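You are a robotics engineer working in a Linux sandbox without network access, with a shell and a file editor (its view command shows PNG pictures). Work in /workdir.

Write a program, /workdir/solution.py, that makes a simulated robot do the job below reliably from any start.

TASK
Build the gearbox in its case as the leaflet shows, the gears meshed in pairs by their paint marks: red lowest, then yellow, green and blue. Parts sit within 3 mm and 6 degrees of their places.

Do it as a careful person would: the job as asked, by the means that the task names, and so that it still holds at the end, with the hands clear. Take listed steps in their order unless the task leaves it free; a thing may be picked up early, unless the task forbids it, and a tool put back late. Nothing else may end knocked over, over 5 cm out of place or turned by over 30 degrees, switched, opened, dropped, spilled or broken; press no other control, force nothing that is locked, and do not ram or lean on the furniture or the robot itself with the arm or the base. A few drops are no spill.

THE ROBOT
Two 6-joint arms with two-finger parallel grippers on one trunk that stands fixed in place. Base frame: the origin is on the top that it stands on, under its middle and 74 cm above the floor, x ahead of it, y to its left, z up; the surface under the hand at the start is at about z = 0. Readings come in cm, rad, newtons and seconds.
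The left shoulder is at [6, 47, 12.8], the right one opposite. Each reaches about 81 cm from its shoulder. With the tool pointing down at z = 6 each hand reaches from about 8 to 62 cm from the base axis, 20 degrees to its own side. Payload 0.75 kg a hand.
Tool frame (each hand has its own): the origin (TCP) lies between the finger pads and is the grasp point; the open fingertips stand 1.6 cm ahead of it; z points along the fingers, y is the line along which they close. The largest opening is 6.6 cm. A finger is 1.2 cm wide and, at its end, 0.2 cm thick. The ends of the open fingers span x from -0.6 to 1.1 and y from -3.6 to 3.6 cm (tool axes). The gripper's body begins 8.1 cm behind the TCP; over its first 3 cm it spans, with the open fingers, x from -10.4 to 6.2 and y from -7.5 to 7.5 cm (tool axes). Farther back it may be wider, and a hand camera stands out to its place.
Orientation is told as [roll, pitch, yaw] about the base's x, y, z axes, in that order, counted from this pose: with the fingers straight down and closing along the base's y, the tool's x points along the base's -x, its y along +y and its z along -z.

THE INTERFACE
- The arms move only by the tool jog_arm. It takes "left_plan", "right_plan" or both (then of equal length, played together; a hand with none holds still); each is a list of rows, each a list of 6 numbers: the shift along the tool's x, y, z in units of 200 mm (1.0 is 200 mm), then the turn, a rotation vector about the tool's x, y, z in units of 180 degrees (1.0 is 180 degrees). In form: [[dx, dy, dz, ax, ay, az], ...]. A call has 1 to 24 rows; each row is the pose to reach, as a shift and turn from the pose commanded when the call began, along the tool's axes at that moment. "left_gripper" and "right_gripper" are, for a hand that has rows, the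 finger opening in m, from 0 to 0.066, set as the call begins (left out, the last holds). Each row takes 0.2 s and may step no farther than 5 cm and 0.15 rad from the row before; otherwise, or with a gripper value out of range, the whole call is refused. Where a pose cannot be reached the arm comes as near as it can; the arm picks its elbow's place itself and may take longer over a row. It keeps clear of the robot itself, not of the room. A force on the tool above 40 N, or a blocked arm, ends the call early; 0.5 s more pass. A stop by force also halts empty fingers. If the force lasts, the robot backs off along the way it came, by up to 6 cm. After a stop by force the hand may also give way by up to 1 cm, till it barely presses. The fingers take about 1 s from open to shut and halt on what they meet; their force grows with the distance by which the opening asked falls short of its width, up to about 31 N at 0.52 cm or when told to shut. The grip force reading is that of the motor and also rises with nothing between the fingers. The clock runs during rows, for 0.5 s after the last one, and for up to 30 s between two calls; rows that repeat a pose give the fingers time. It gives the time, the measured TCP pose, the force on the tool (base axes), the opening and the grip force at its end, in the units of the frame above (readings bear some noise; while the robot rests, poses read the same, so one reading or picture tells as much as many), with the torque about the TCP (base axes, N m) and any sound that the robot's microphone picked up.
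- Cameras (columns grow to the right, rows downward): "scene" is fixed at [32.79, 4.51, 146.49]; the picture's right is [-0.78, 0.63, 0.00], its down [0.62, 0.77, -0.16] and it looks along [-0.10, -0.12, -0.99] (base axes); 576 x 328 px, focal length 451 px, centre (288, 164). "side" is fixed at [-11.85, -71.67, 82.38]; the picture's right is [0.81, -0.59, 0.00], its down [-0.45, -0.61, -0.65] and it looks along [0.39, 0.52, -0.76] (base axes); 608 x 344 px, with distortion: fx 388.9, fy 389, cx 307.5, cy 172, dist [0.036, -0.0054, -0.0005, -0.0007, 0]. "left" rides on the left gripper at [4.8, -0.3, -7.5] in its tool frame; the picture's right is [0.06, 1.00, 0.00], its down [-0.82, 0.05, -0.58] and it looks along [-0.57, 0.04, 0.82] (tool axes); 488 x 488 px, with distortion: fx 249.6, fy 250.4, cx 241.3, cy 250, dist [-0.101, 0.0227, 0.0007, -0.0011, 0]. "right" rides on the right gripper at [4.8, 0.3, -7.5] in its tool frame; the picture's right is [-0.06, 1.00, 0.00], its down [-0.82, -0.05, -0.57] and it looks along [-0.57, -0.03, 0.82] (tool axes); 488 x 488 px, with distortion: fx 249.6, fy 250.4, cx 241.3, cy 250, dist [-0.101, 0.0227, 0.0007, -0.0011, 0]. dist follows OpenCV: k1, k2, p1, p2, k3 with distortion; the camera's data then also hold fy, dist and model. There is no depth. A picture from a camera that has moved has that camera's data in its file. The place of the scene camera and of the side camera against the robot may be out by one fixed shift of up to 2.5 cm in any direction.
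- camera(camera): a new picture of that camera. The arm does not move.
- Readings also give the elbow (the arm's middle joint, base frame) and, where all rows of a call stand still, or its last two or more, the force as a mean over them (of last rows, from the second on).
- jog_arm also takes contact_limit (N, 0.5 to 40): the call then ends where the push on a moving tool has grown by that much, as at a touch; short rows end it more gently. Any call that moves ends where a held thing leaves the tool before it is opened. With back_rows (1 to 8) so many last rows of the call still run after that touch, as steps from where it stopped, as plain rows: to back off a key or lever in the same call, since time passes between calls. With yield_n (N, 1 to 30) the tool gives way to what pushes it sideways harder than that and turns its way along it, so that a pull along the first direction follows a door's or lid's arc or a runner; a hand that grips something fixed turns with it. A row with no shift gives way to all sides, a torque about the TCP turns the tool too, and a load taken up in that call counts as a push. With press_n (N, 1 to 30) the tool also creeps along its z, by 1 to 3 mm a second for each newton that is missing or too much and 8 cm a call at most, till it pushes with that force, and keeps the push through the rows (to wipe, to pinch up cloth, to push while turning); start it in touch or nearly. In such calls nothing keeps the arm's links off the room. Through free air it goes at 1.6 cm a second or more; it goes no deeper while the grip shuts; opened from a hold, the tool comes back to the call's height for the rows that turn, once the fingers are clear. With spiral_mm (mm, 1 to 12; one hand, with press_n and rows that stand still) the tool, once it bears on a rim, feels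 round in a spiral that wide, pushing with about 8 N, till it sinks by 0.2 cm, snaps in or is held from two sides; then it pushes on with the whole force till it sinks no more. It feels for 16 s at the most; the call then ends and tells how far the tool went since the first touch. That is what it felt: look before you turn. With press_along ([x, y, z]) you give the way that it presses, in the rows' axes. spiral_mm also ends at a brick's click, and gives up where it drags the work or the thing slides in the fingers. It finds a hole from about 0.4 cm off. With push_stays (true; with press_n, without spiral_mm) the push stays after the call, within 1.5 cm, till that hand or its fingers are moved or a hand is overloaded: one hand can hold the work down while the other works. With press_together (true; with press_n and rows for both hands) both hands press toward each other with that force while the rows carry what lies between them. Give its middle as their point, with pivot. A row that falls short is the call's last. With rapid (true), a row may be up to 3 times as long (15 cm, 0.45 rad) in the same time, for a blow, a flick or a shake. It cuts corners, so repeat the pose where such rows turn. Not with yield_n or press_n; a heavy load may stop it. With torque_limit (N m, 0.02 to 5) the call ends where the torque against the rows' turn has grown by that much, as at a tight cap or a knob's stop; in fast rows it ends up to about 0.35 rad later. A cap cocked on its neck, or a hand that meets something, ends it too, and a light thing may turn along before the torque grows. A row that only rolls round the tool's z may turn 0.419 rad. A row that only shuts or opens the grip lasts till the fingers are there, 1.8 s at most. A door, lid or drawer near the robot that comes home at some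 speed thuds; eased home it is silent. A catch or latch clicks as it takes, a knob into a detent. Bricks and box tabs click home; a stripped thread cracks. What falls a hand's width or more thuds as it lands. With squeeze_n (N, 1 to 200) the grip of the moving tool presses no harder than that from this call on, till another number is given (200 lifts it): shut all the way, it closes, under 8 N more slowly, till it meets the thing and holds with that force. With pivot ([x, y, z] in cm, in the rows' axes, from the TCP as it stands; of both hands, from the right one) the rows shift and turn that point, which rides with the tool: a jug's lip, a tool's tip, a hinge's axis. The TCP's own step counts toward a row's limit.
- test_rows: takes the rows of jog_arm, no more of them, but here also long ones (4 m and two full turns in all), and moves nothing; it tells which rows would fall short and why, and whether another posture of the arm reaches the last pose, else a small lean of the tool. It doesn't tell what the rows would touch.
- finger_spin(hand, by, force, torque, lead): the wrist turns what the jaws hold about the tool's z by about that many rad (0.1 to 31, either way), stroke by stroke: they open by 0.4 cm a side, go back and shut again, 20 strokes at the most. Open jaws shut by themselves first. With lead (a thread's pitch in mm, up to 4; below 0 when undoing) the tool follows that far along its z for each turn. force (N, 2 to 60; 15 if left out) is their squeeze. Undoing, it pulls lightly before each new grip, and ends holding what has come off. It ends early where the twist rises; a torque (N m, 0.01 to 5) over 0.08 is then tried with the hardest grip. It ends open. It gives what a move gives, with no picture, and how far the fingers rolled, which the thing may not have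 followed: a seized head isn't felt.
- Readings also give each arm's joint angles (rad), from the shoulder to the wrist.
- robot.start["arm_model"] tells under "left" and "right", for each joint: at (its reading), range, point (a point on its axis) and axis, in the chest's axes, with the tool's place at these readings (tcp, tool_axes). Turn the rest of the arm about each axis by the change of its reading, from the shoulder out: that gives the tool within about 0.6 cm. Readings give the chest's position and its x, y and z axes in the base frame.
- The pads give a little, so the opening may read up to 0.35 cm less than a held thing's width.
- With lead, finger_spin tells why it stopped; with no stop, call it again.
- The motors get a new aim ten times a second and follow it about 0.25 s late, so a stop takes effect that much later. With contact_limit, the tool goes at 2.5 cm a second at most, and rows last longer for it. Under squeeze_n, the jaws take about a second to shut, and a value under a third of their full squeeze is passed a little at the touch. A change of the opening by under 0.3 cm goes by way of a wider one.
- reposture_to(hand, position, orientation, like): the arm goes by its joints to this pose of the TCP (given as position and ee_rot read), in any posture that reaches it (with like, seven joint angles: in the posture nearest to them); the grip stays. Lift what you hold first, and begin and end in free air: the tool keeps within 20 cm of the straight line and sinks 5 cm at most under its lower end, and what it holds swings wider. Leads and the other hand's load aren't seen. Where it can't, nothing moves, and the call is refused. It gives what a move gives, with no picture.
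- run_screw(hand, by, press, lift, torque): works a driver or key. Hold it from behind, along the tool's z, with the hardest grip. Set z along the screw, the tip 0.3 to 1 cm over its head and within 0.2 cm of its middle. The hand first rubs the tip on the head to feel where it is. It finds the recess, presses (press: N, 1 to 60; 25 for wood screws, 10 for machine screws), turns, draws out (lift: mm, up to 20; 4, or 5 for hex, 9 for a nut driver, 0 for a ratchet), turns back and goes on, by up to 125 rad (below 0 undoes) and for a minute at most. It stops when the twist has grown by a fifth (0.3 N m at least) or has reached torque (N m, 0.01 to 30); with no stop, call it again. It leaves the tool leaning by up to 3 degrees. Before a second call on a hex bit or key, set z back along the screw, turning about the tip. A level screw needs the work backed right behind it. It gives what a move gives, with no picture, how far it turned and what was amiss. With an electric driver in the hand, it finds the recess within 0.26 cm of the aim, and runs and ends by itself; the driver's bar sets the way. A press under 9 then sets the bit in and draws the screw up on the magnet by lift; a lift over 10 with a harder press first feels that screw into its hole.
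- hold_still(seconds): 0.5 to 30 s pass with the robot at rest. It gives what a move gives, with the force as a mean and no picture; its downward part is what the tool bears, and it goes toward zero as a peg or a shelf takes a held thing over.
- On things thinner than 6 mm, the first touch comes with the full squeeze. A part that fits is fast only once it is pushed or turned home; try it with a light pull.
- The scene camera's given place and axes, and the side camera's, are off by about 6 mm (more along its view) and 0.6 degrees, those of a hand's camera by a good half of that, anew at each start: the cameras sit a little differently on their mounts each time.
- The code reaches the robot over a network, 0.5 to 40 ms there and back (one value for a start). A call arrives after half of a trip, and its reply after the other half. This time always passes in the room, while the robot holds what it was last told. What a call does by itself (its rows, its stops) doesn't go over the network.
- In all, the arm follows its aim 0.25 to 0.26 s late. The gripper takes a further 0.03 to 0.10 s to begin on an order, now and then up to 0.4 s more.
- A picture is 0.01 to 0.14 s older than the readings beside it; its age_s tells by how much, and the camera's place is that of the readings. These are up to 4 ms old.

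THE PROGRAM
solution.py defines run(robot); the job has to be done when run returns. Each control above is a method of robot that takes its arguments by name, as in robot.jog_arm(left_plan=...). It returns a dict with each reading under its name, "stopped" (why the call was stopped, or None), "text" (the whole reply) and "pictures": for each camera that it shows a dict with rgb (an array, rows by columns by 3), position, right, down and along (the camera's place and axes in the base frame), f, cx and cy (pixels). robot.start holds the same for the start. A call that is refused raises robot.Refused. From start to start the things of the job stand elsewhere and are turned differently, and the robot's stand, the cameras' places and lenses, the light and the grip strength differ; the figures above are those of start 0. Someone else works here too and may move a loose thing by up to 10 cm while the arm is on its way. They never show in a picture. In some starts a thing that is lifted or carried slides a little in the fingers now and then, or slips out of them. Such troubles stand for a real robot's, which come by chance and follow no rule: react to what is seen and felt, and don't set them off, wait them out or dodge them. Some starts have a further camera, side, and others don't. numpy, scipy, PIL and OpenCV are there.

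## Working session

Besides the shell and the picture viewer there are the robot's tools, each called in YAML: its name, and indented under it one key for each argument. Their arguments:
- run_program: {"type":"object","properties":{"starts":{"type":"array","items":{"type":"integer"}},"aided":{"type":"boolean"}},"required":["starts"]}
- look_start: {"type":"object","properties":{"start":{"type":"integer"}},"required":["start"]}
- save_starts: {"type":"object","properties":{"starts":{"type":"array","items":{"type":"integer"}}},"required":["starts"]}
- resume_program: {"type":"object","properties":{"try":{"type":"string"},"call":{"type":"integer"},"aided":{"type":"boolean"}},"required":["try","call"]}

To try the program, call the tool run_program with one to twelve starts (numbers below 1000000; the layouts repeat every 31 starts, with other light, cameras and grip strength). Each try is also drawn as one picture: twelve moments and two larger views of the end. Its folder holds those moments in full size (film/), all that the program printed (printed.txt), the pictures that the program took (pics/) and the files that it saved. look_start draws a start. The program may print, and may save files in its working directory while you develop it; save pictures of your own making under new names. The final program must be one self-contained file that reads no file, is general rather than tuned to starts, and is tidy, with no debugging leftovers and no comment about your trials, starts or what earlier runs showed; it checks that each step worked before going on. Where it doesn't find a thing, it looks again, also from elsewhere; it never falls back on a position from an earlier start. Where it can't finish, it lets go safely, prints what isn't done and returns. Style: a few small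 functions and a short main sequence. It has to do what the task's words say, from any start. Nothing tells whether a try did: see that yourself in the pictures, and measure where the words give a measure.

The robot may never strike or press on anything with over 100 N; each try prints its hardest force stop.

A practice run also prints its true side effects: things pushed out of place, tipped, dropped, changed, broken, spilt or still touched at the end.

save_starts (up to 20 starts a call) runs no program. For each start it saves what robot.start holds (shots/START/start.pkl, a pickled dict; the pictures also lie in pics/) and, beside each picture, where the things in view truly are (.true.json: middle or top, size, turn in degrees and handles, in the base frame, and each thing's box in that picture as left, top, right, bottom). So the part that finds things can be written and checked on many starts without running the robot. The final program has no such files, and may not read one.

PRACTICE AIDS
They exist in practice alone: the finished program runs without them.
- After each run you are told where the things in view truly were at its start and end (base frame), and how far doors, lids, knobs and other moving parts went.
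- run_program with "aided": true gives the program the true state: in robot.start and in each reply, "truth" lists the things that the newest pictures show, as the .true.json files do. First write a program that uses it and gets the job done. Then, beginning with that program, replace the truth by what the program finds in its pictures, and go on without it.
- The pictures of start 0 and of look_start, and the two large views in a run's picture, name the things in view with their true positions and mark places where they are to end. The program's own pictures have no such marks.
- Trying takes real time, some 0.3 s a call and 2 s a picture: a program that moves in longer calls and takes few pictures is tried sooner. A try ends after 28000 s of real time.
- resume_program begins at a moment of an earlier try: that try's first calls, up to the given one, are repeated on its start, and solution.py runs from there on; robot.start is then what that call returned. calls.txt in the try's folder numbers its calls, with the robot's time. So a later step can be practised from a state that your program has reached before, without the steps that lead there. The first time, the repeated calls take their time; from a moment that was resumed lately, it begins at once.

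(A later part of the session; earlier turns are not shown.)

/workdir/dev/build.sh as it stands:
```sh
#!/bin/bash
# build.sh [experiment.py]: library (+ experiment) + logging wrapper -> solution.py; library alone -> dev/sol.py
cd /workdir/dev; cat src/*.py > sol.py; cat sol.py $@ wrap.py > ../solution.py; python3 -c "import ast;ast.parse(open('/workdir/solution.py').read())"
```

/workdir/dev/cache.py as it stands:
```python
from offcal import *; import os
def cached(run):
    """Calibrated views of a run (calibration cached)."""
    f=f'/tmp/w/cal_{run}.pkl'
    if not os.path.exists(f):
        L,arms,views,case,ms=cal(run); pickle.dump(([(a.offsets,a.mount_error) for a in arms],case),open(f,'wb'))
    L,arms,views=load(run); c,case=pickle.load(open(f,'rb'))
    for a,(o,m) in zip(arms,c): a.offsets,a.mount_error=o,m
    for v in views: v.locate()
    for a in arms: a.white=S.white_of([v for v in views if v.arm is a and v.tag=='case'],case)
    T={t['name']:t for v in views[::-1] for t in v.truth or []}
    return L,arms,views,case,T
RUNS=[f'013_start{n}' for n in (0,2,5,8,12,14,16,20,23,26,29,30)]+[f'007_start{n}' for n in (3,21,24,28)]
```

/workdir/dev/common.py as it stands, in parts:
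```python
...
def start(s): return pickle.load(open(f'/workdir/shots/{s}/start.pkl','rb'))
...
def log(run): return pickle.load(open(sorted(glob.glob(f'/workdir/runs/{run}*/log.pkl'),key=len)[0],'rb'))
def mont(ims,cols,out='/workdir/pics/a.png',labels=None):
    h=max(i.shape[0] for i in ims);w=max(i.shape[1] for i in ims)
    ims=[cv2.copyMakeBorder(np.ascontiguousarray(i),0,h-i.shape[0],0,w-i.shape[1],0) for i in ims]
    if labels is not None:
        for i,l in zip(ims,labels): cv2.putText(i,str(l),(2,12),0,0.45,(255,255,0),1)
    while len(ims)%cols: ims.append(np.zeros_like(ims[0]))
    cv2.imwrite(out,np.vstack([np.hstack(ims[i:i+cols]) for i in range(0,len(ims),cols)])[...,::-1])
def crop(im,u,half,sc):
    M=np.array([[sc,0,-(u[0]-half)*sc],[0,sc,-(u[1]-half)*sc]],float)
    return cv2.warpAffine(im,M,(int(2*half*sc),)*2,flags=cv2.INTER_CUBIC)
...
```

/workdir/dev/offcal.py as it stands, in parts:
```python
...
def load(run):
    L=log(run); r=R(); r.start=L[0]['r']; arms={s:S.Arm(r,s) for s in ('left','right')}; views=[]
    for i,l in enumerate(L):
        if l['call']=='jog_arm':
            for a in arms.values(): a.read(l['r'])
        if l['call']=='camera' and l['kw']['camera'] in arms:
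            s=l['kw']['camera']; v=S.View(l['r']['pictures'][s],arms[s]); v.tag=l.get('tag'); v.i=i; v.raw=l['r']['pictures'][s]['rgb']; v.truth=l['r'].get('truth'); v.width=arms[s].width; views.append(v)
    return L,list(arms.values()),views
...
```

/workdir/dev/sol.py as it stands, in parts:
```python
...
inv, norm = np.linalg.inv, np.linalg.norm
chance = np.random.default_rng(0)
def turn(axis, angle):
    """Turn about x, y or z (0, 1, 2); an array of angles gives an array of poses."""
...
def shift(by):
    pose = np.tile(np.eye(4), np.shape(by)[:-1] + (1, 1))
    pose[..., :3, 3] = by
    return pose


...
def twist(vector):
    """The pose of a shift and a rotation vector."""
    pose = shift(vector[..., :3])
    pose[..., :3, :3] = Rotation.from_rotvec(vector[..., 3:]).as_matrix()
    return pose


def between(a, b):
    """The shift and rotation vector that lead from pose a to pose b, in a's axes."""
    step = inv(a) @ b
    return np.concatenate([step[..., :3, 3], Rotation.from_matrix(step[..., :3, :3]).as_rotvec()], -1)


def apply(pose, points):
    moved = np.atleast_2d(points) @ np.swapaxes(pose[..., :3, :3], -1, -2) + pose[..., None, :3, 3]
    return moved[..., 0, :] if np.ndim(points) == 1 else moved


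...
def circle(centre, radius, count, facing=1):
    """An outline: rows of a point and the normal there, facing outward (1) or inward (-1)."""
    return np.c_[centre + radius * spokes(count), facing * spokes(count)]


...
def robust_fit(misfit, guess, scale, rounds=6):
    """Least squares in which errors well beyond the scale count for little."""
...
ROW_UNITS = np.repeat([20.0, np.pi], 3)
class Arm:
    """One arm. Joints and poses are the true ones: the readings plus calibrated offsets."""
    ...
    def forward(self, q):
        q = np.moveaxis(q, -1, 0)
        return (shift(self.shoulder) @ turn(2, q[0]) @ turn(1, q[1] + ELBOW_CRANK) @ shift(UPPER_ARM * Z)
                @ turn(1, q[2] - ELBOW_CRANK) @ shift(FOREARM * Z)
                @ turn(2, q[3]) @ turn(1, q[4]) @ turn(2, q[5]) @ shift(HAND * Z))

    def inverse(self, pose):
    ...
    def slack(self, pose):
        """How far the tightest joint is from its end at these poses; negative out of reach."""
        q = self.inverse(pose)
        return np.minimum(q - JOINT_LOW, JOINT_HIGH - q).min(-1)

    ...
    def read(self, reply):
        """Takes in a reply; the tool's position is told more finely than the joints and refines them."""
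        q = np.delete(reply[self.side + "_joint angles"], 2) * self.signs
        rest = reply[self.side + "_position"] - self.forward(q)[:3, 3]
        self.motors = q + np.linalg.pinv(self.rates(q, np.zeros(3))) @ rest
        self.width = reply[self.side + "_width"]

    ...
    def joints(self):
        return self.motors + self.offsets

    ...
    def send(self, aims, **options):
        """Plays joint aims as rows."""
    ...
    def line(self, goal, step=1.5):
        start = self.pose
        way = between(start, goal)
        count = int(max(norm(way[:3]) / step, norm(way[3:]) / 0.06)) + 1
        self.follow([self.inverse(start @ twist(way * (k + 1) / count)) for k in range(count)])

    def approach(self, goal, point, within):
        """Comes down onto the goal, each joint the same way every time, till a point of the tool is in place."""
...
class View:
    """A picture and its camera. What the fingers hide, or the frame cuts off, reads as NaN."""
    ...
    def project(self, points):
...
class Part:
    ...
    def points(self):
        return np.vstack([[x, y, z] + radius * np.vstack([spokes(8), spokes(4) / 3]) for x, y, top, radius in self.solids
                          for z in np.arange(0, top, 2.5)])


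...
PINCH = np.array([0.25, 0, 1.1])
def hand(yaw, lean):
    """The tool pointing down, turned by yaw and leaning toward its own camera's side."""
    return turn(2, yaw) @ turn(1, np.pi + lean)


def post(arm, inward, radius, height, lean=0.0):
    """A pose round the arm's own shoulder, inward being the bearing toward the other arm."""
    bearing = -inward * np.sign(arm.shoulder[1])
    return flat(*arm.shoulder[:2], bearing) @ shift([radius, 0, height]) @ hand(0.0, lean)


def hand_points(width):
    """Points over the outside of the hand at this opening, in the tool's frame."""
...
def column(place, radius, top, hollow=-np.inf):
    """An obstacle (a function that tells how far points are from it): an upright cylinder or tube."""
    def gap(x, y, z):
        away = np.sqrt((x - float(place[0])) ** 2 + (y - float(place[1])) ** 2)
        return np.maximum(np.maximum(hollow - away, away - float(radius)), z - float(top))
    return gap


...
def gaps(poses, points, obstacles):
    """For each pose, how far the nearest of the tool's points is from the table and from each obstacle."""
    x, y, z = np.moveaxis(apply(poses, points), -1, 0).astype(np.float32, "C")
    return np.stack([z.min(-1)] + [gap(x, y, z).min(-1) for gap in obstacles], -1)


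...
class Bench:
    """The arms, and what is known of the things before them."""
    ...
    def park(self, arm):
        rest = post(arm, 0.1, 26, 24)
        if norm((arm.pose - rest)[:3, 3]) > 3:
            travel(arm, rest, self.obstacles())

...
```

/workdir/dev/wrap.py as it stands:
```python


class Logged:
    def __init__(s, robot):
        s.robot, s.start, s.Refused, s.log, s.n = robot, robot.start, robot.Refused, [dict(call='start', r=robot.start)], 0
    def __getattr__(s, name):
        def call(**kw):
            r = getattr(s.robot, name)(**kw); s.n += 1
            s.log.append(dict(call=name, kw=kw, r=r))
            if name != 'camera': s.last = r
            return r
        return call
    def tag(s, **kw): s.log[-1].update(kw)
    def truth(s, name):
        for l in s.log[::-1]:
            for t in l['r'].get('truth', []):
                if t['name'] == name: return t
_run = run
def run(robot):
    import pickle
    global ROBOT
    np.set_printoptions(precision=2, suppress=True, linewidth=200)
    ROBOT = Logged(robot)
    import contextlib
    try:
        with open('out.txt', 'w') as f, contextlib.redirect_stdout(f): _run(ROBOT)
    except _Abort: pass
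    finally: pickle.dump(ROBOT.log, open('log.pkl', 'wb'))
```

```bash
cd /workdir/dev; cat > jf3.py <<'E'
from common import *; import sol as S, sys
class R: pass
def series(run,fix=None):
    L=log(run); r=R(); r.start=L[0]['r']; arms={s:S.Arm(r,s) for s in ('left','right')}; out={s:[] for s in arms}
    T={s:a.forward(a.motors) for s,a in arms.items()}; T0=dict(T); dead=set()
    for i,l in enumerate(L):
        if l['call']!='jog_arm': continue
        for s,a in arms.items():
            q0=a.motors; a.read(l['r'])
            if s+'_plan' in l['kw'] and s not in dead:
                rows=T[s]@S.twist(np.array(l['kw'][s+'_plan'])*S.ROW_UNITS); rows=np.concatenate([T[s][None],rows]); T[s]=rows[-1]
                if l['r']['stopped'] or 'out of reach' in l['r']['text'] or 'press_n' in l['kw']: dead.add(s); continue
                out[s].append(dict(i=i,q=a.motors,q0=q0,rows=rows,F=l['r'][s+'_wrist_force']))
    return arms,T0,out,L
def analyse(run):
    arms,T0,out,L=series(run); res={}
    for s,a in arms.items():
        d=[x for x in out[s] if x['F'][2]<4.5]
        q=np.array([x['q'] for x in d]); A=np.array([x['rows'][-1] for x in d])
        way=[];vel=[]
        for x in d:
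            j=a.inverse(x['rows']); w=np.zeros(6); v=np.zeros(6)
            for k in range(6):
                back=j[-1,k]-j[::-1,k]; n=np.flatnonzero(abs(back)>0.004)
                if len(n):
                    sg=np.sign(back[n[0]]); m=n[0]
                    while m+1<len(back) and sg*back[m+1]>=sg*back[m]: m+=1
                    if abs(back[m])>0.03: w[k]=sg; v[k]=abs(back[n[0]])
            way.append(w); vel.append(v)
        way=np.array(way); vel=np.array(vel)
        def lag(p): return a.inverse(T0[s]@S.twist(p[:6])@S.inv(T0[s])@A)-q
        def mis(p): return np.r_[(1000*(lag(p)-way*p[6:12]-np.r_[0,p[12],p[13],0,p[14],0]))[way!=0],p[:3]*3]
        p=S.robust_fit(mis,np.zeros(15),3)
        e=1000*(lag(p)-np.r_[0,p[12],p[13],0,p[14],0]); 
        print(run[4:],s[0],'start rot',np.round(1000*np.array(L[0]['r'][s+'_ee_rot'])),'fix',p[:3].round(2),np.round(p[3:6]*1000),'play',np.round(p[6:12]*1000,1),'sag',np.round(p[12:]*1000),'sd',np.round([np.std((e-way*p[6:12]*1000)[way[:,k]!=0,k]) for k in range(6)],1))
        res[s]=(e,way,vel,q)
    return res
if __name__=='__main__':
    rs=[analyse(run) for run in sys.argv[1:]]
    e,way,vel,q=[np.vstack([r[s][k] for r in rs for s in r]) for k in range(4)]
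    for k in range(6):
        print('joint',k,[(lo,int(m.sum()),np.round(np.percentile((e*way)[m,k],[15,50,85])).astype(int).tolist()) for lo,hi in ((4,8),(8,14),(14,25),(25,50),(50,200)) for m in [(way[:,k]!=0)&(vel[:,k]*1000>=lo)&(vel[:,k]*1000<hi)] if m.sum()>3])
E
python3 jf3.py 015_start{31,32,34,38,39,45} 014_start{47,50,57,59,61}
```

```text
start31 l start rot [21. 11. -7.] fix [ 0.09  0.11 -1.24] [ 23. -11.   1.] play [3.5 5.5 8.9 3.  1.9 7.1] sag [ -8. -19.   5.] sd [2.7 6.8 4.4 3.4 2.5 1.8]
start31 r start rot [-10.  14.   3.] fix [ 0.04 -0.06 -0.54] [ -8. -14.   3.] play [2.6 4.8 8.6 2.8 1.7 6. ] sag [-10. -10.   1.] sd [3.5 7.1 4.3 0.  3.2 4.3]
start32 l start rot [16. 14. -4.] fix [ 0.11  0.13 -0.97] [ 17. -16.  -0.] play [3.1 3.  7.  3.5 1.5 6.2] sag [-12. -14.   4.] sd [3.8 6.2 4.8 1.9 3.8 1.5]
start32 r start rot [-17.  10.   9.] fix [ 0.07 -0.17 -0.91] [-18. -12.  -0.] play [3.4 7.6 7.7 3.3 3.  6.4] sag [-13. -14.   1.] sd [3.5 7.2 8.8 2.3 6.  3.6]
start34 l start rot [16. 15. -2.] fix [ 0.    0.08 -0.52] [ 15. -13.   1.] play [3.1 4.5 9.1 3.  2.5 6.8] sag [-9. -5. -5.] sd [2.1 6.5 3.4 3.7 3.3 3. ]
start34 r start rot [-16.  12.   9.] fix [ 0.02  0.   -0.7 ] [-14. -12.  -1.] play [1.9 5.9 6.2 3.7 1.9 6.8] sag [ -7. -14.   0.] sd [4.3 7.5 5.4 2.8 3.5 4.3]
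start38 l start rot [16. 12. -5.] fix [ 0.04  0.01 -0.75] [ 15. -14.   2.] play [2.9 4.5 8.4 2.6 1.7 6.6] sag [-11. -10.   1.] sd [2.3 5.5 4.5 1.8 3.9 2.5]
start38 r start rot [-16.  14.   6.] fix [ 0.    0.02 -0.78] [-17. -14.  -0.] play [ 3.8 14.   8.2  2.2  3.   5.4] sag [-22.  -8.  -3.] sd [ 2.8 11.8 14.4  2.5  8.1  2.9]
start39 l start rot [16. 14. -3.] fix [-0.03 -0.02 -0.98] [ 16. -17.  -0.] play [3.3 5.2 6.6 2.5 2.  5.9] sag [ -9. -16.   5.] sd [3.7 6.9 7.7 2.3 4.1 2.8]
start39 r start rot [-14.  14.   7.] fix [ 0.02 -0.01 -0.78] [-16. -14.   2.] play [4.8 7.2 7.7 3.3 2.2 4.7] sag [-14. -12.   2.] sd [2.7 7.2 7.5 1.5 4.7 2.7]
start45 l start rot [19. 14. -5.] fix [ 0.06  0.1  -1.08] [ 20. -18.   1.] play [4.3 2.1 7.1 2.7 1.6 5.1] sag [-11.  -8.  -6.] sd [3.3 9.1 6.9 2.4 4.9 3. ]
start45 r start rot [-9. 18.  2.] fix [-0.05  0.01 -0.71] [ -4. -21.   0.] play [3.5 5.7 8.7 0.7 1.6 4.7] sag [ -9. -15.   2.] sd [3.8 6.1 4.  0.  3.7 2.6]
start47 l start rot [16. 17. -5.] fix [ 0.01  0.04 -0.62] [ 13. -16.  -2.] play [3.4 4.8 9.1 2.4 2.2 8.9] sag [-12.  -4.  -6.] sd [4.8 7.7 8.5 2.3 4.9 4. ]
start47 r start rot [-18.  16.   9.] fix [ 0.08 -0.07 -0.92] [-18. -17.  -1.] play [3.4 5.1 8.6 1.5 2.7 7. ] sag [-11.  -9.  -2.] sd [4.9 7.6 9.1 2.6 5.6 4.5]
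start50 l start rot [17. 14. -5.] fix [ 0.    0.04 -1.13] [ 18. -17.  -4.] play [ 4.4  7.6 10.5  3.   2.4  8.2] sag [-15. -16.   6.] sd [4.9 7.5 8.8 2.3 5.3 5.8]
start50 r start rot [-15.  14.   7.] fix [-0.    0.05 -0.75] [-14. -14.   0.] play [ 2.8  3.9  9.1  3.  -0.1  5.9] sag [ -7. -15.   5.] sd [5.9 6.9 8.4 3.  5.7 2.1]
start57 l start rot [16. 11. -4.] fix [ 0.05  0.05 -0.79] [ 16. -13.   0.] play [4.8 3.6 6.9 2.5 2.6 5.7] sag [-10. -10.   0.] sd [2.9 5.6 4.5 1.3 4.  3.1]
start57 r start rot [-17.  10.   7.] fix [ 0.08 -0.18 -0.68] [-18. -12.   1.] play [ 4.9  7.8 10.1  3.6  2.7  7.6] sag [-14.  -9.   1.] sd [3.4 7.1 9.1 3.3 6.9 3.6]
start59 l start rot [ 2. 21. -3.] fix [-0.03 -0.14 -0.48] [  1. -22.   2.] play [2.8 3.5 9.7 7.9 2.8 7.6] sag [-10.  -5.  -7.] sd [3.9 8.  3.8 4.4 3.  3.5]
start59 r start rot [-3. 16.  2.] fix [-0.09  0.09 -0.33] [ -3. -14.  -1.] play [ 1.8 10.4  8.3 11.1  1.2  8.4] sag [-13. -10.  -4.] sd [2.7 5.4 1.8 5.6 3.4 5.1]
start61 l start rot [19. 10. -5.] fix [ 0.13  0.11 -0.77] [ 19. -13.  -1.] play [3.2 6.8 6.3 2.7 2.5 5.6] sag [-12.  -5.  -0.] sd [2.8 5.2 6.1 1.5 3.3 4. ]
start61 r start rot [-16.  14.   7.] fix [-0.05 -0.07 -0.9 ] [-15. -12.   1.] play [3.9 4.9 8.7 3.5 1.9 5.3] sag [-11. -14.   5.] sd [4.9 6.1 6.1 2.5 3.4 3.3]
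joint 0 [(4, 21, [3, 5, 6]), (8, 75, [3, 5, 8]), (14, 100, [2, 5, 7]), (25, 178, [1, 4, 7]), (50, 887, [-1, 3, 8])]
joint 1 [(4, 241, [1, 7, 18]), (8, 99, [3, 10, 22]), (14, 115, [1, 7, 13]), (25, 285, [-1, 5, 11]), (50, 203, [0, 5, 12])]
joint 2 [(4, 54, [1, 7, 13]), (8, 195, [2, 7, 14]), (14, 255, [2, 9, 15]), (25, 206, [2, 9, 16]), (50, 332, [3, 9, 16])]
joint 3 [(4, 69, [0, 2, 4]), (8, 30, [0, 3, 6]), (14, 52, [1, 4, 7]), (25, 56, [1, 3, 7]), (50, 16, [1, 6, 10])]
joint 4 [(4, 131, [-2, 2, 6]), (8, 85, [-1, 2, 5]), (14, 398, [-2, 2, 8]), (25, 319, [-3, 3, 7]), (50, 137, [-2, 3, 8])]
joint 5 [(4, 33, [2, 4, 8]), (8, 15, [3, 6, 10]), (14, 19, [2, 6, 11]), (25, 47, [2, 6, 10]), (50, 225, [3, 7, 10])]
```

```bash
cd /workdir/dev; cat > x6.py <<'E'

def run(robot):
    import pickle
    bench = Bench(robot); res = []; tests = []
    for arm in bench.arms:
        p = arm.forward(arm.motors); yaw = robot.start[arm.side + '_ee_rot'][2]
        arm.aim = arm.inverse(shift(p[:3, 3] + 0.8 * Z) @ hand(yaw, 0.0)); arm.sag = np.array([0, -.01, -.012, 0, 0, 0])
        bench.park(arm)
    arm = bench.arms[1]
    for k in range(150):
        while True:
            g = post(arm, chance.uniform(-0.7, 1.7), chance.uniform(9, 20), chance.uniform(1.5, 10)) @ turn(1, np.pi) @ hand(chance.uniform(-2.8, 2.8), chance.uniform(-.8, .8))
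            gp = gaps(g[None], hand_points(5), bench.fixtures)[0, 1:].min()
            if arm.slack(g) > 0 and -3 < gp < 2.5: break
        r = robot.test_rows(right_plan=[(between(arm.forward(arm.aim), g) / ROW_UNITS).tolist()])
        tests.append((g, r['text']))
    for arm in bench.arms:
        for radius, lean in ((22, 0), (33, 0), (44, 0), (51, 0), (58, -0.35)):
            for form, (n, per, amp) in enumerate(((16, 8, 0.35), (12, 6, 0.5), (8, 4, 0.6), (8, 6, 0.5), (0, 0, 0))):
                goal = post(arm, chance.uniform(-0.25, -0.1), radius, 18, lean)
                arm.line(shift(2.5 * Z) @ goal); arm.line(goal); errs = [goal @ inv(arm.pose)]; errs = [arm.pose]
                for k in range(4):
                    if n == 0:
                        arm.approach(goal, PINCH, 9)
                    else:
                        base = arm.forward(arm.inverse(goal) + arm.sag if k == 0 else arm.aim + arm.inverse(goal) - arm.joints)
                        s = np.arange(1, n + 1); c = amp * np.minimum(2 * (1 - s / n), 1) * np.exp(2j * np.pi * s / per)
                        arm.send(arm.inverse(shift(np.c_[c.real, c.imag, 0 * s]) @ base))
                    errs.append(arm.pose)
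                res.append((arm.side, radius, form, [(apply(e, PINCH) - apply(goal, PINCH)) @ turn(2, arm.joints[0])[:3, :3] for e in errs]))
    pickle.dump((res, tests), open('x6.pkl', 'wb'))
E
./build.sh x6.py
```

```text
(no output)
```

run_program:
  starts: [31,32,39]
  aided: true

```text
start 31: the program ran to its end; ended at 633 s after 492 calls; force stops 0; side effects: none; picture: runs/016_start31/film.png
truly, at the start (base frame, cm): small ball bearing middle [20.1, 4.8, 0.6], turned 76.0 degrees; input shaft middle [40.7, 5.2, 7.0], turned -89.0 degrees; red marked input gear middle [19.2, -3.1, 0.9], turned -32.0 degrees; yellow marked input gear middle [18.2, 16.2, 0.9], turned -136.0 degrees; green marked input gear middle [25.7, 21.5, 0.9], turned 75.0 degrees; blue marked input gear middle [7.8, 21.5, 0.9], turned -61.0 degrees; small shaft washer middle [26.4, 32.8, 1.5], turned -92.0 degrees; large ball bearing middle [20.3, -54.0, 0.6], turned 87.0 degrees; output shaft middle [33.0, -28.9, 6.4], turned -89.0 degrees; red marked output gear middle [16.0, -34.8, 0.9], turned 20.0 degrees; yellow marked output gear middle [28.4, -39.9, 0.9], turned 45.0 degrees; green marked output gear middle [14.1, -23.5, 0.9], turned 168.0 degrees; blue marked output gear middle [24.2, -21.2, 0.9], turned 103.0 degrees; large shaft washer middle [42.3, -52.6, 1.5], turned -99.0 degrees; selector drum middle [32.7, 9.6, 5.1], turned 167.0 degrees; bearing plate middle [46.3, -38.0, 0.5], turned 122.0 degrees
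truly, at the end (base frame, cm): small ball bearing middle [20.1, 4.8, 0.6], turned 76.0 degrees; input shaft middle [40.7, 5.2, 7.0], turned -89.0 degrees; red marked input gear middle [19.2, -3.1, 0.9], turned -32.0 degrees; yellow marked input gear middle [18.2, 16.2, 0.9], turned -136.0 degrees; green marked input gear middle [25.7, 21.5, 0.9], turned 75.0 degrees; blue marked input gear middle [7.8, 21.5, 0.9], turned -61.0 degrees; small shaft washer middle [26.4, 32.8, 1.5], turned -92.0 degrees; large ball bearing middle [20.3, -54.0, 0.6], turned 87.0 degrees; output shaft middle [33.0, -28.9, 6.4], turned -89.0 degrees; red marked output gear middle [16.0, -34.8, 0.9], turned 20.0 degrees; yellow marked output gear middle [28.4, -39.9, 0.9], turned 45.0 degrees; green marked output gear middle [14.1, -23.5, 0.9], turned 168.0 degrees; blue marked output gear middle [24.2, -21.2, 0.9], turned 103.0 degrees; large shaft washer middle [42.3, -52.6, 1.5], turned -99.0 degrees; selector drum middle [32.7, 9.6, 5.1], turned 167.0 degrees; bearing plate middle [46.3, -38.0, 0.5], turned 122.0 degrees

start 32: the program ran to its end; ended at 639 s after 492 calls; force stops 0; side effects: none; picture: runs/016_start32/film.png
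truly, at the start (base frame, cm): small ball bearing middle [30.7, 28.1, 0.6], turned -133.0 degrees; input shaft middle [46.7, 26.8, 7.0], turned -99.0 degrees; red marked input gear middle [21.8, 10.3, 0.9], turned -119.0 degrees; yellow marked input gear middle [12.5, 27.6, 0.9], turned -95.0 degrees; green marked input gear middle [38.9, 34.0, 0.9], turned -79.0 degrees; blue marked input gear middle [28.0, 35.2, 0.9], turned 171.0 degrees; small shaft washer middle [28.0, 46.3, 1.5], turned -97.0 degrees; large ball bearing middle [54.3, -35.4, 0.6], turned -167.0 degrees; output shaft middle [49.1, -18.9, 6.4], turned -88.0 degrees; red marked output gear middle [27.0, -28.1, 0.9], turned -165.0 degrees; yellow marked output gear middle [39.7, -26.2, 0.9], turned 67.0 degrees; green marked output gear middle [20.7, -4.2, 0.9], turned 16.0 degrees; blue marked output gear middle [43.1, -10.6, 0.9], turned -54.0 degrees; large shaft washer middle [28.7, -36.9, 1.5], turned -60.0 degrees; selector drum middle [21.4, 3.5, 5.1], turned 124.0 degrees; bearing plate middle [46.5, -46.7, 0.5], turned 1.0 degrees
truly, at the end (base frame, cm): small ball bearing middle [30.7, 28.1, 0.6], turned -133.0 degrees; input shaft middle [46.7, 26.8, 7.0], turned -99.0 degrees; red marked input gear middle [21.8, 10.3, 0.9], turned -119.0 degrees; yellow marked input gear middle [12.5, 27.6, 0.9], turned -95.0 degrees; green marked input gear middle [38.9, 34.0, 0.9], turned -79.0 degrees; blue marked input gear middle [28.0, 35.2, 0.9], turned 171.0 degrees; small shaft washer middle [28.0, 46.3, 1.5], turned -97.0 degrees; large ball bearing middle [54.3, -35.4, 0.6], turned -167.0 degrees; output shaft middle [49.1, -18.9, 6.4], turned -88.0 degrees; red marked output gear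 middle [27.0, -28.1, 0.9], turned -165.0 degrees; yellow marked output gear middle [39.7, -26.2, 0.9], turned 67.0 degrees; green marked output gear middle [20.7, -4.2, 0.9], turned 16.0 degrees; blue marked output gear middle [43.1, -10.6, 0.9], turned -54.0 degrees; large shaft washer middle [28.7, -36.9, 1.5], turned -60.0 degrees; selector drum middle [21.4, 3.5, 5.1], turned 124.0 degrees; bearing plate middle [46.5, -46.7, 0.5], turned 1.0 degrees

start 39: the program ran to its end; ended at 630 s after 492 calls; force stops 0; side effects: none; picture: runs/016_start39/film.png
truly, at the start (base frame, cm): small ball bearing middle [21.4, 43.8, 0.6], turned 94.0 degrees; input shaft middle [50.9, 11.5, 7.0], turned -87.0 degrees; red marked input gear middle [39.2, 20.3, 0.9], turned -34.0 degrees; yellow marked input gear middle [34.2, 10.2, 0.9], turned 62.0 degrees; green marked input gear middle [35.1, 31.1, 0.9], turned 86.0 degrees; blue marked input gear middle [24.6, 30.0, 0.9], turned 147.0 degrees; small shaft washer middle [45.7, 40.3, 1.5], turned -90.0 degrees; large ball bearing middle [48.5, -47.3, 0.6], turned -146.0 degrees; output shaft middle [51.7, -12.8, 6.4], turned -109.0 degrees; red marked output gear middle [22.1, -34.6, 0.9], turned 88.0 degrees; yellow marked output gear middle [46.5, -25.2, 0.9], turned -55.0 degrees; green marked output gear middle [14.4, -11.2, 0.9], turned -32.0 degrees; blue marked output gear middle [37.9, -15.9, 0.9], turned 87.0 degrees; large shaft washer middle [30.3, -31.9, 1.5], turned -78.0 degrees; selector drum middle [16.5, 7.8, 5.1], turned -124.0 degrees; bearing plate middle [58.7, -26.3, 0.5], turned 22.0 degrees
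truly, at the end (base frame, cm): small ball bearing middle [21.4, 43.8, 0.6], turned 94.0 degrees; input shaft middle [50.9, 11.5, 7.0], turned -87.0 degrees; red marked input gear middle [39.2, 20.3, 0.9], turned -34.0 degrees; yellow marked input gear middle [34.2, 10.2, 0.9], turned 62.0 degrees; green marked input gear middle [35.1, 31.1, 0.9], turned 86.0 degrees; blue marked input gear middle [24.6, 30.0, 0.9], turned 147.0 degrees; small shaft washer middle [45.7, 40.3, 1.5], turned -90.0 degrees; large ball bearing middle [48.5, -47.3, 0.6], turned -146.0 degrees; output shaft middle [51.7, -12.8, 6.4], turned -109.0 degrees; red marked output gear middle [22.1, -34.6, 0.9], turned 88.0 degrees; yellow marked output gear middle [46.5, -25.2, 0.9], turned -55.0 degrees; green marked output gear middle [14.4, -11.2, 0.9], turned -32.0 degrees; blue marked output gear middle [37.9, -15.9, 0.9], turned 87.0 degrees; large shaft washer middle [30.3, -31.9, 1.5], turned -78.0 degrees; selector drum middle [16.5, 7.8, 5.1], turned -124.0 degrees; bearing plate middle [58.7, -26.3, 0.5], turned 22.0 degrees
```

```bash
cd /workdir/dev; cat > t.py <<'E'
from common import *; import sol as S, re, collections
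D=[pickle.load(open(f'/workdir/runs/016_start{n}/x6.pkl','rb')) for n in (31,32,39)]
res=[r for d in D for r in d[0]]
np.set_printoptions(precision=2)
for form in range(5):
    e=np.array([r[3] for r in res if r[2]==form]); print('form',form,'rms per iter',*np.sqrt((e**2).mean(0)))
    print('    by radius (iter>=2)',*[np.sqrt((np.array([r[3] for r in res if r[2]==form and r[1]==rad])[:,2:]**2).mean((0,1))) for rad in (22,33,44,51,58)])
print(collections.Counter(re.sub(r'[-\d.]+','#',t)[:200] for d in D for g,t in d[1]).most_common(8))
E
python3 t.py
```

```text
form 0 rms per iter [0.18 0.12 0.2 ] [0.11 0.1  0.27] [0.06 0.06 0.08] [0.05 0.06 0.1 ] [0.06 0.06 0.1 ]
    by radius (iter>=2) [0.05 0.04 0.05] [0.06 0.07 0.05] [0.05 0.07 0.1 ] [0.05 0.06 0.13] [0.06 0.06 0.13]
form 1 rms per iter [0.18 0.08 0.24] [0.1  0.15 0.33] [0.05 0.07 0.11] [0.04 0.07 0.11] [0.05 0.06 0.1 ]
    by radius (iter>=2) [0.05 0.07 0.05] [0.05 0.07 0.03] [0.06 0.05 0.09] [0.04 0.08 0.16] [0.03 0.06 0.15]
form 2 rms per iter [0.17 0.1  0.23] [0.1  0.15 0.33] [0.05 0.06 0.09] [0.04 0.07 0.08] [0.06 0.05 0.11]
    by radius (iter>=2) [0.05 0.05 0.06] [0.06 0.05 0.05] [0.05 0.07 0.07] [0.05 0.07 0.11] [0.04 0.06 0.15]
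form 3 rms per iter [0.18 0.13 0.25] [0.06 0.19 0.32] [0.06 0.07 0.08] [0.05 0.05 0.1 ] [0.06 0.05 0.07]
    by radius (iter>=2) [0.05 0.04 0.03] [0.05 0.07 0.07] [0.07 0.06 0.09] [0.05 0.07 0.08] [0.05 0.05 0.14]
form 4 rms per iter [0.17 0.09 0.28] [0.16 0.14 0.21] [0.15 0.11 0.24] [0.15 0.1  0.24] [0.16 0.09 0.24]
    by radius (iter>=2) [0.19 0.07 0.1 ] [0.19 0.11 0.2 ] [0.14 0.15 0.26] [0.12 0.07 0.28] [0.12 0.09 0.3 ]
[('every row is in reach', 236), ("right hand would fall short: row # (row #: the arm would meet the robot's body; short by # cm and # rad; no clear posture reaches the last pose from here)", 92), ("right hand would fall short: row # (row #: the arm would meet the robot's body; short by # cm and # rad; no clear posture reaches the last pose from here; it does with the tool turned by [#, #, #] rad", 92), ('right hand would fall short: row # (row #: joint # at its end (# is at the shoulder); short by # cm and # rad; another posture of the arm reaches the last pose)', 27), ("right hand would fall short: row # (row #: the arm would meet the robot's body; short by # cm and # rad; another posture of the arm reaches the last pose)", 3)]
```

```bash
cd /workdir/dev; cat > t.py <<'E'
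from common import *; import sol as S, re, itertools
class R: pass
rows=[]
for n in (31,32,39):
    d=pickle.load(open(f'/workdir/runs/016_start{n}/x6.pkl','rb')); r=R(); r.start=log(f'016_start{n}')[0]['r']; arm=S.Arm(r,'right'); print(arm.shoulder)
    for g,t in d[1]:
        if 'joint' in t and 'body' not in t: continue
        m=re.search(r'short by ([\d.]+) cm',t); rows.append((S.shift(-arm.shoulder*[1,1,0])@g,'no clear posture' in t,float(m.group(1)) if m else 0,arm.inverse(g)))
G=np.array([r[0] for r in rows]); bad=np.array([r[1] for r in rows]); Q=np.array([r[3] for r in rows])
_,u=np.unique(G[:,:3,3].round(1),axis=0,return_index=True); G,bad,Q=G[u],bad[u],Q[u]; print(len(G),bad.sum())
P=S.hand_points(6.6); W=S.apply(G,P)
def ev(sizes):
    g=S.gaps(G,P,[S.column([0,0],*s) for s in sizes])[:,1:].min(1); return g
g=ev(((11.5,8.2),(9.5,19)))
for lo in np.arange(-4,2.5,.5): m=(g>=lo)&(g<lo+.5); print(lo,m.sum(),bad[m].sum())
im=np.full((800,1500,3),255,np.uint8)
for w in W[~bad]:
    for p in w:
        cv2.circle(im,(int(np.hypot(p[0],p[1])*30),780-int(p[2]*30)),1,(0,140,0),-1)
        if p[2]<9: cv2.circle(im,(1050+int(p[0]*20),400-int(p[1]*20)),1,(0,140,0),-1)
for k in np.flatnonzero(bad&(g>-0.3)):
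    w=W[k]; c=np.minimum(np.maximum(np.hypot(w[:,0],w[:,1])-11.5,w[:,2]-8.2),np.maximum(np.hypot(w[:,0],w[:,1])-9.5,w[:,2]-19)); p=w[c.argmin()]
    print('bad',round(float(g[k]),1),p.round(1),P[c.argmin()].round(1),Q[k].round(1))
    cv2.circle(im,(int(np.hypot(p[0],p[1])*30),780-int(p[2]*30)),4,(0,0,255),-1); cv2.circle(im,(1050+int(p[0]*20),400-int(p[1]*20)),4,(0,0,255),-1)
for k in range(0,25,2): cv2.putText(im,str(k),(k*30,798),0,.4,(0,0,0)); cv2.putText(im,str(k),(0,780-k*30),0,.4,(0,0,0))
cv2.circle(im,(1050,400),230,(0,0,0)); cv2.imwrite('/workdir/pics/a.png',im)
E
python3 t.py
```

```text
[  6.01 -47.01  12.79]
[  5.99 -47.    12.79]
[  6.  -47.   12.8]
141 62
-4.0 0 0
-3.5 4 4
-3.0 13 13
-2.5 20 13
-2.0 16 12
-1.5 15 9
-1.0 13 5
-0.5 11 6
0.0 7 0
0.5 16 0
1.0 11 0
1.5 10 0
2.0 5 0
bad -0.1 [10.4  4.4  8.1] [ 0.8 -3.5  1.6] [ 0.2 -0.2  2.4  0.2  1.5  0.4]
bad -0.2 [11.1 -1.5  8. ] [ 0.8 -3.3  1.6] [-0.1 -0.2  2.4  0.1  1.5  0.1]
bad -0.3 [10.3 -1.9  7.9] [-3.4  7.7 -8.1] [ 0.  -0.1  2.7 -0.8  1.1 -0.7]
```

View /workdir/pics/a.png

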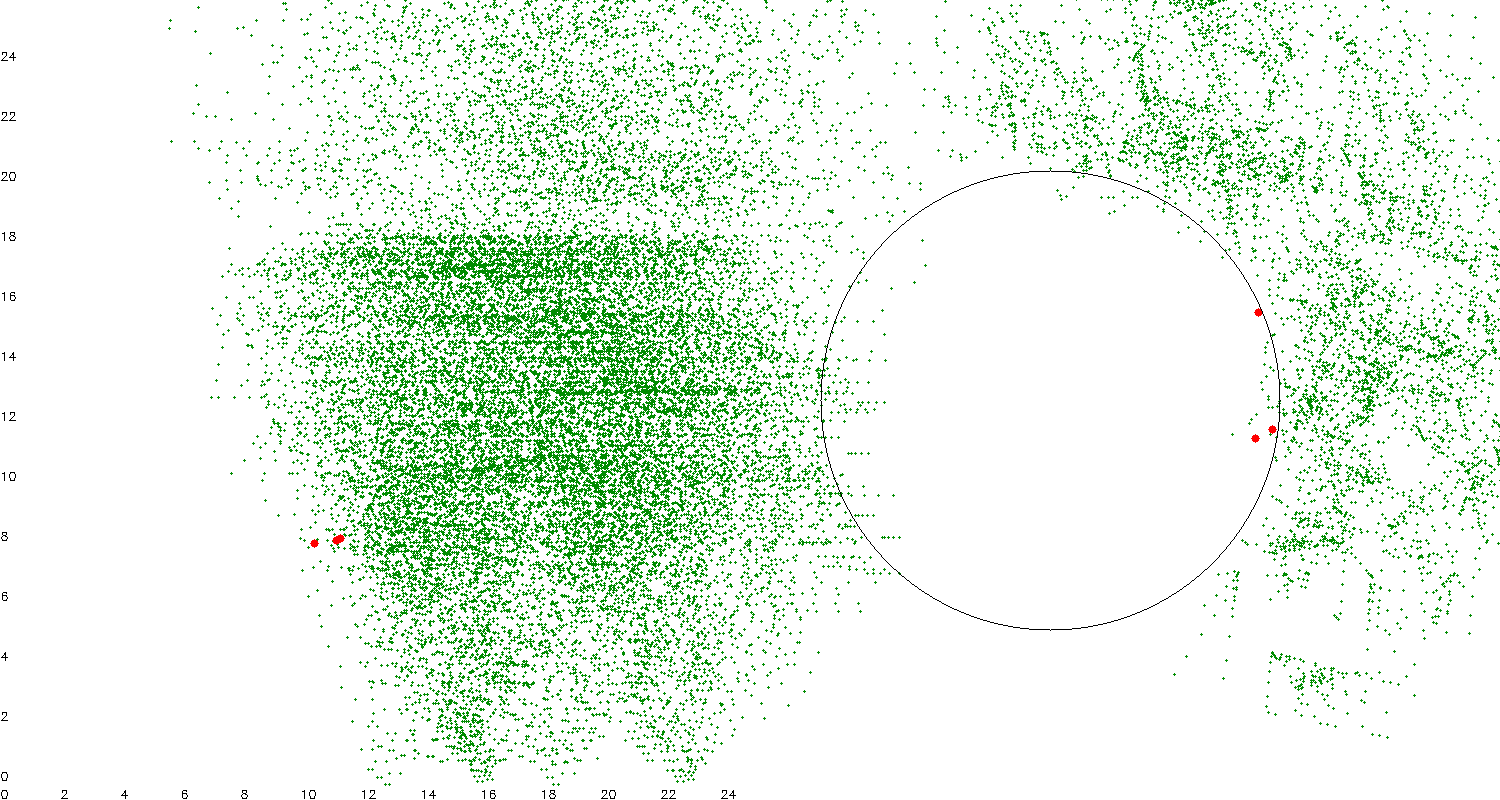

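```bash
cd /workdir/dev; cat > show.py <<'E'
"""show.py RUN:i ... : raw pictures with the finger mask outline and the model's points."""
from common import *; import sol as S, sys
class R: pass
P={p.name:p for p in S.PARTS}
_L={}
def view_at(run,i):
    if run not in _L: _L.clear(); _L[run]=log(run)
    L=_L[run]; l=L[i]; r=R(); r.start=L[0]['r']; s=l['kw']['camera']; a=S.Arm(r,s)
    a.read([x for x in L[:i] if x['call']!='camera'][-1]['r']); k=l['state']['arms'][s=='right']
    a.offsets,a.mount_error,a.white,a.held=k['offsets'],k['mount_error'],k['white'],k['held']
    v=S.View(l['r']['pictures'][s],a); v.raw=l['r']['pictures'][s]['rgb']; v.state=l['state']; v.part=P.get(l['part']); v.tag=l['tag']; v.i=i
    v.truth={t['name']:t for x in L[:i+1] for t in x['r'].get('truth',[])}
    return v
def draw(v,pts=None,sc=1,box=(44,0,400)):
    im=v.raw.copy(); m=np.isnan(v.rgb[...,0]).astype(np.uint8); im[(cv2.dilate(m,np.ones((3,3)))-m)>0]=(0,255,255)
    x,y,w=box; im=cv2.resize(im[y:y+w,x:x+w],None,fx=sc,fy=sc,interpolation=cv2.INTER_CUBIC)
    if pts is not None:
        for u in (v.project(pts)-[x,y]+.5)*sc-.5: cv2.circle(im,tuple(np.round(u).astype(int).tolist()),1,(0,255,0),-1)
    return im
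if __name__=='__main__':
    ims=[];lab=[]
    for a in sys.argv[1:]:
        run,ii=a.split(':')
        for i in ii.split(','):
            v=view_at(run,int(i)); ims.append(draw(v)); lab.append(f'{run} {i} {v.tag}')
    mont(ims,min(4,len(ims)),labels=lab)
E
python3 - <<'E'
from common import *
for run,a,b in (('015_start38',200,209),('015_start45',146,155),('015_start34',100,184),('015_start39',255,263)):
    print(run,[(i,l.get('tag')) for i,l in enumerate(log(run)) if a<=i<=b and l['call']=='camera' and l.get('tag')!='survey'])
E
```

```text
015_start38 [(203, 'hover'), (208, 'closed')]
015_start45 [(149, 'hover'), (154, 'closed')]
015_start34 [(105, 'hover'), (111, 'closed'), (176, 'hover'), (181, 'closed')]
015_start39 [(260, 'after'), (262, 'closed')]
```

```bash
cd /workdir/dev; python3 show.py 015_start38:203,208 015_start45:154 015_start34:105,111,181 015_start39:260,262
```

```text
(no output)
```

View /workdir/pics/a.png

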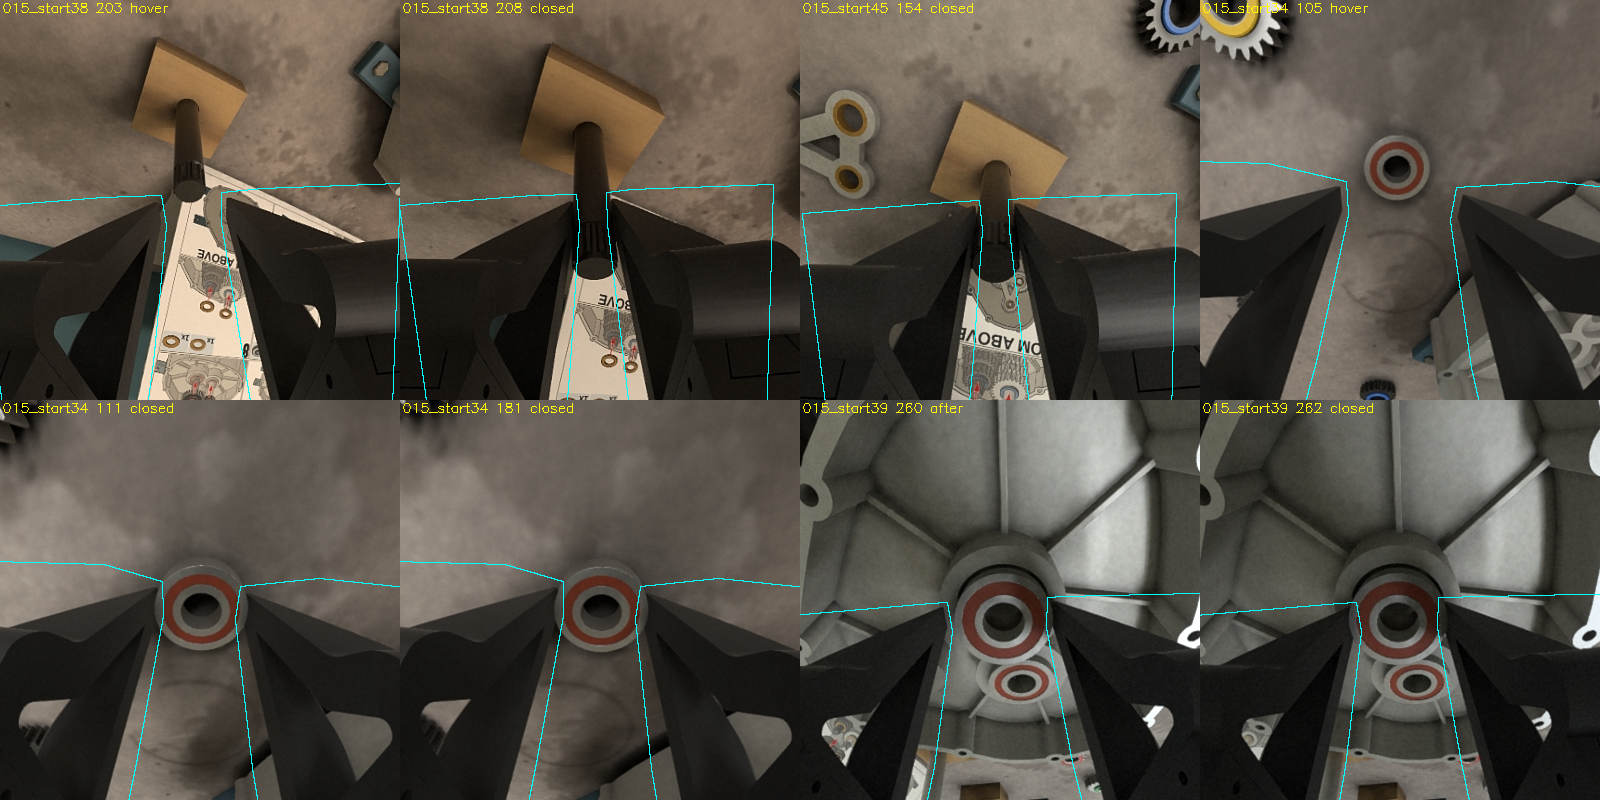

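```bash
cd /workdir/dev; rm -f /tmp/w/cal_0*.pkl; sed -i "s/^RUNS=.*/RUNS=[f'013_start{n}' for n in (0,2,5,8,12,14,16,20,23,26,29,30)]+[f'014_start{n}' for n in (31,32,34,38,39,45,47,50,52,57,59,61)]/" cache.py; cat > t.py <<'E'
from cache import *
out=[]
for run in RUNS:
    L,arms,views,case,T=cached(run)
    for a in arms:
        vs=[v for v in views if v.arm is a and v.tag=='case']
        im=np.max([v.raw for v in vs],0); v=vs[0]
        out.append(dict(run=run,side=a.side,im=im,mount=a.mount,err=a.mount_error,focal=v.focal,centre=v.centre,lens=v.lens,width=v.width,stack=np.array([v.raw[120:300] for v in vs])))
pickle.dump(out,open('/tmp/w/tips.pkl','wb'))
E
python3 t.py; cat > t2.py <<'E'
from common import *; import sol as S
D=pickle.load(open('/tmp/w/tips.pkl','rb'))
def V(d,err=None):
    v=S.View.__new__(S.View); v.pose=d['mount']@S.twist(d['err'] if err is None else err); v.focal,v.centre,v.lens=d['focal'],d['centre'],d['lens']; v.rgb=d['im'].astype(np.float32); return v
if __name__=='__main__':
  ims=[]
  for d in D[24:40]:
    v=V(d)
    for s in (-1,1):
        u=v.project(np.array([[-0.25,s*d['width']/2,1.6],[0.75,s*d['width']/2,1.6]])); c=u[0]+[s*8,10]; im=crop((255*(d['im']/255)**.6).astype(np.uint8),c,24,4)
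        for p in u: cv2.circle(im,tuple(((p-c+24)*4).astype(int).tolist()),2,(255,0,0),-1)
        ims.append(im)
  mont(ims,8)
E
python3 t2.py
```

```text
(no output)
```

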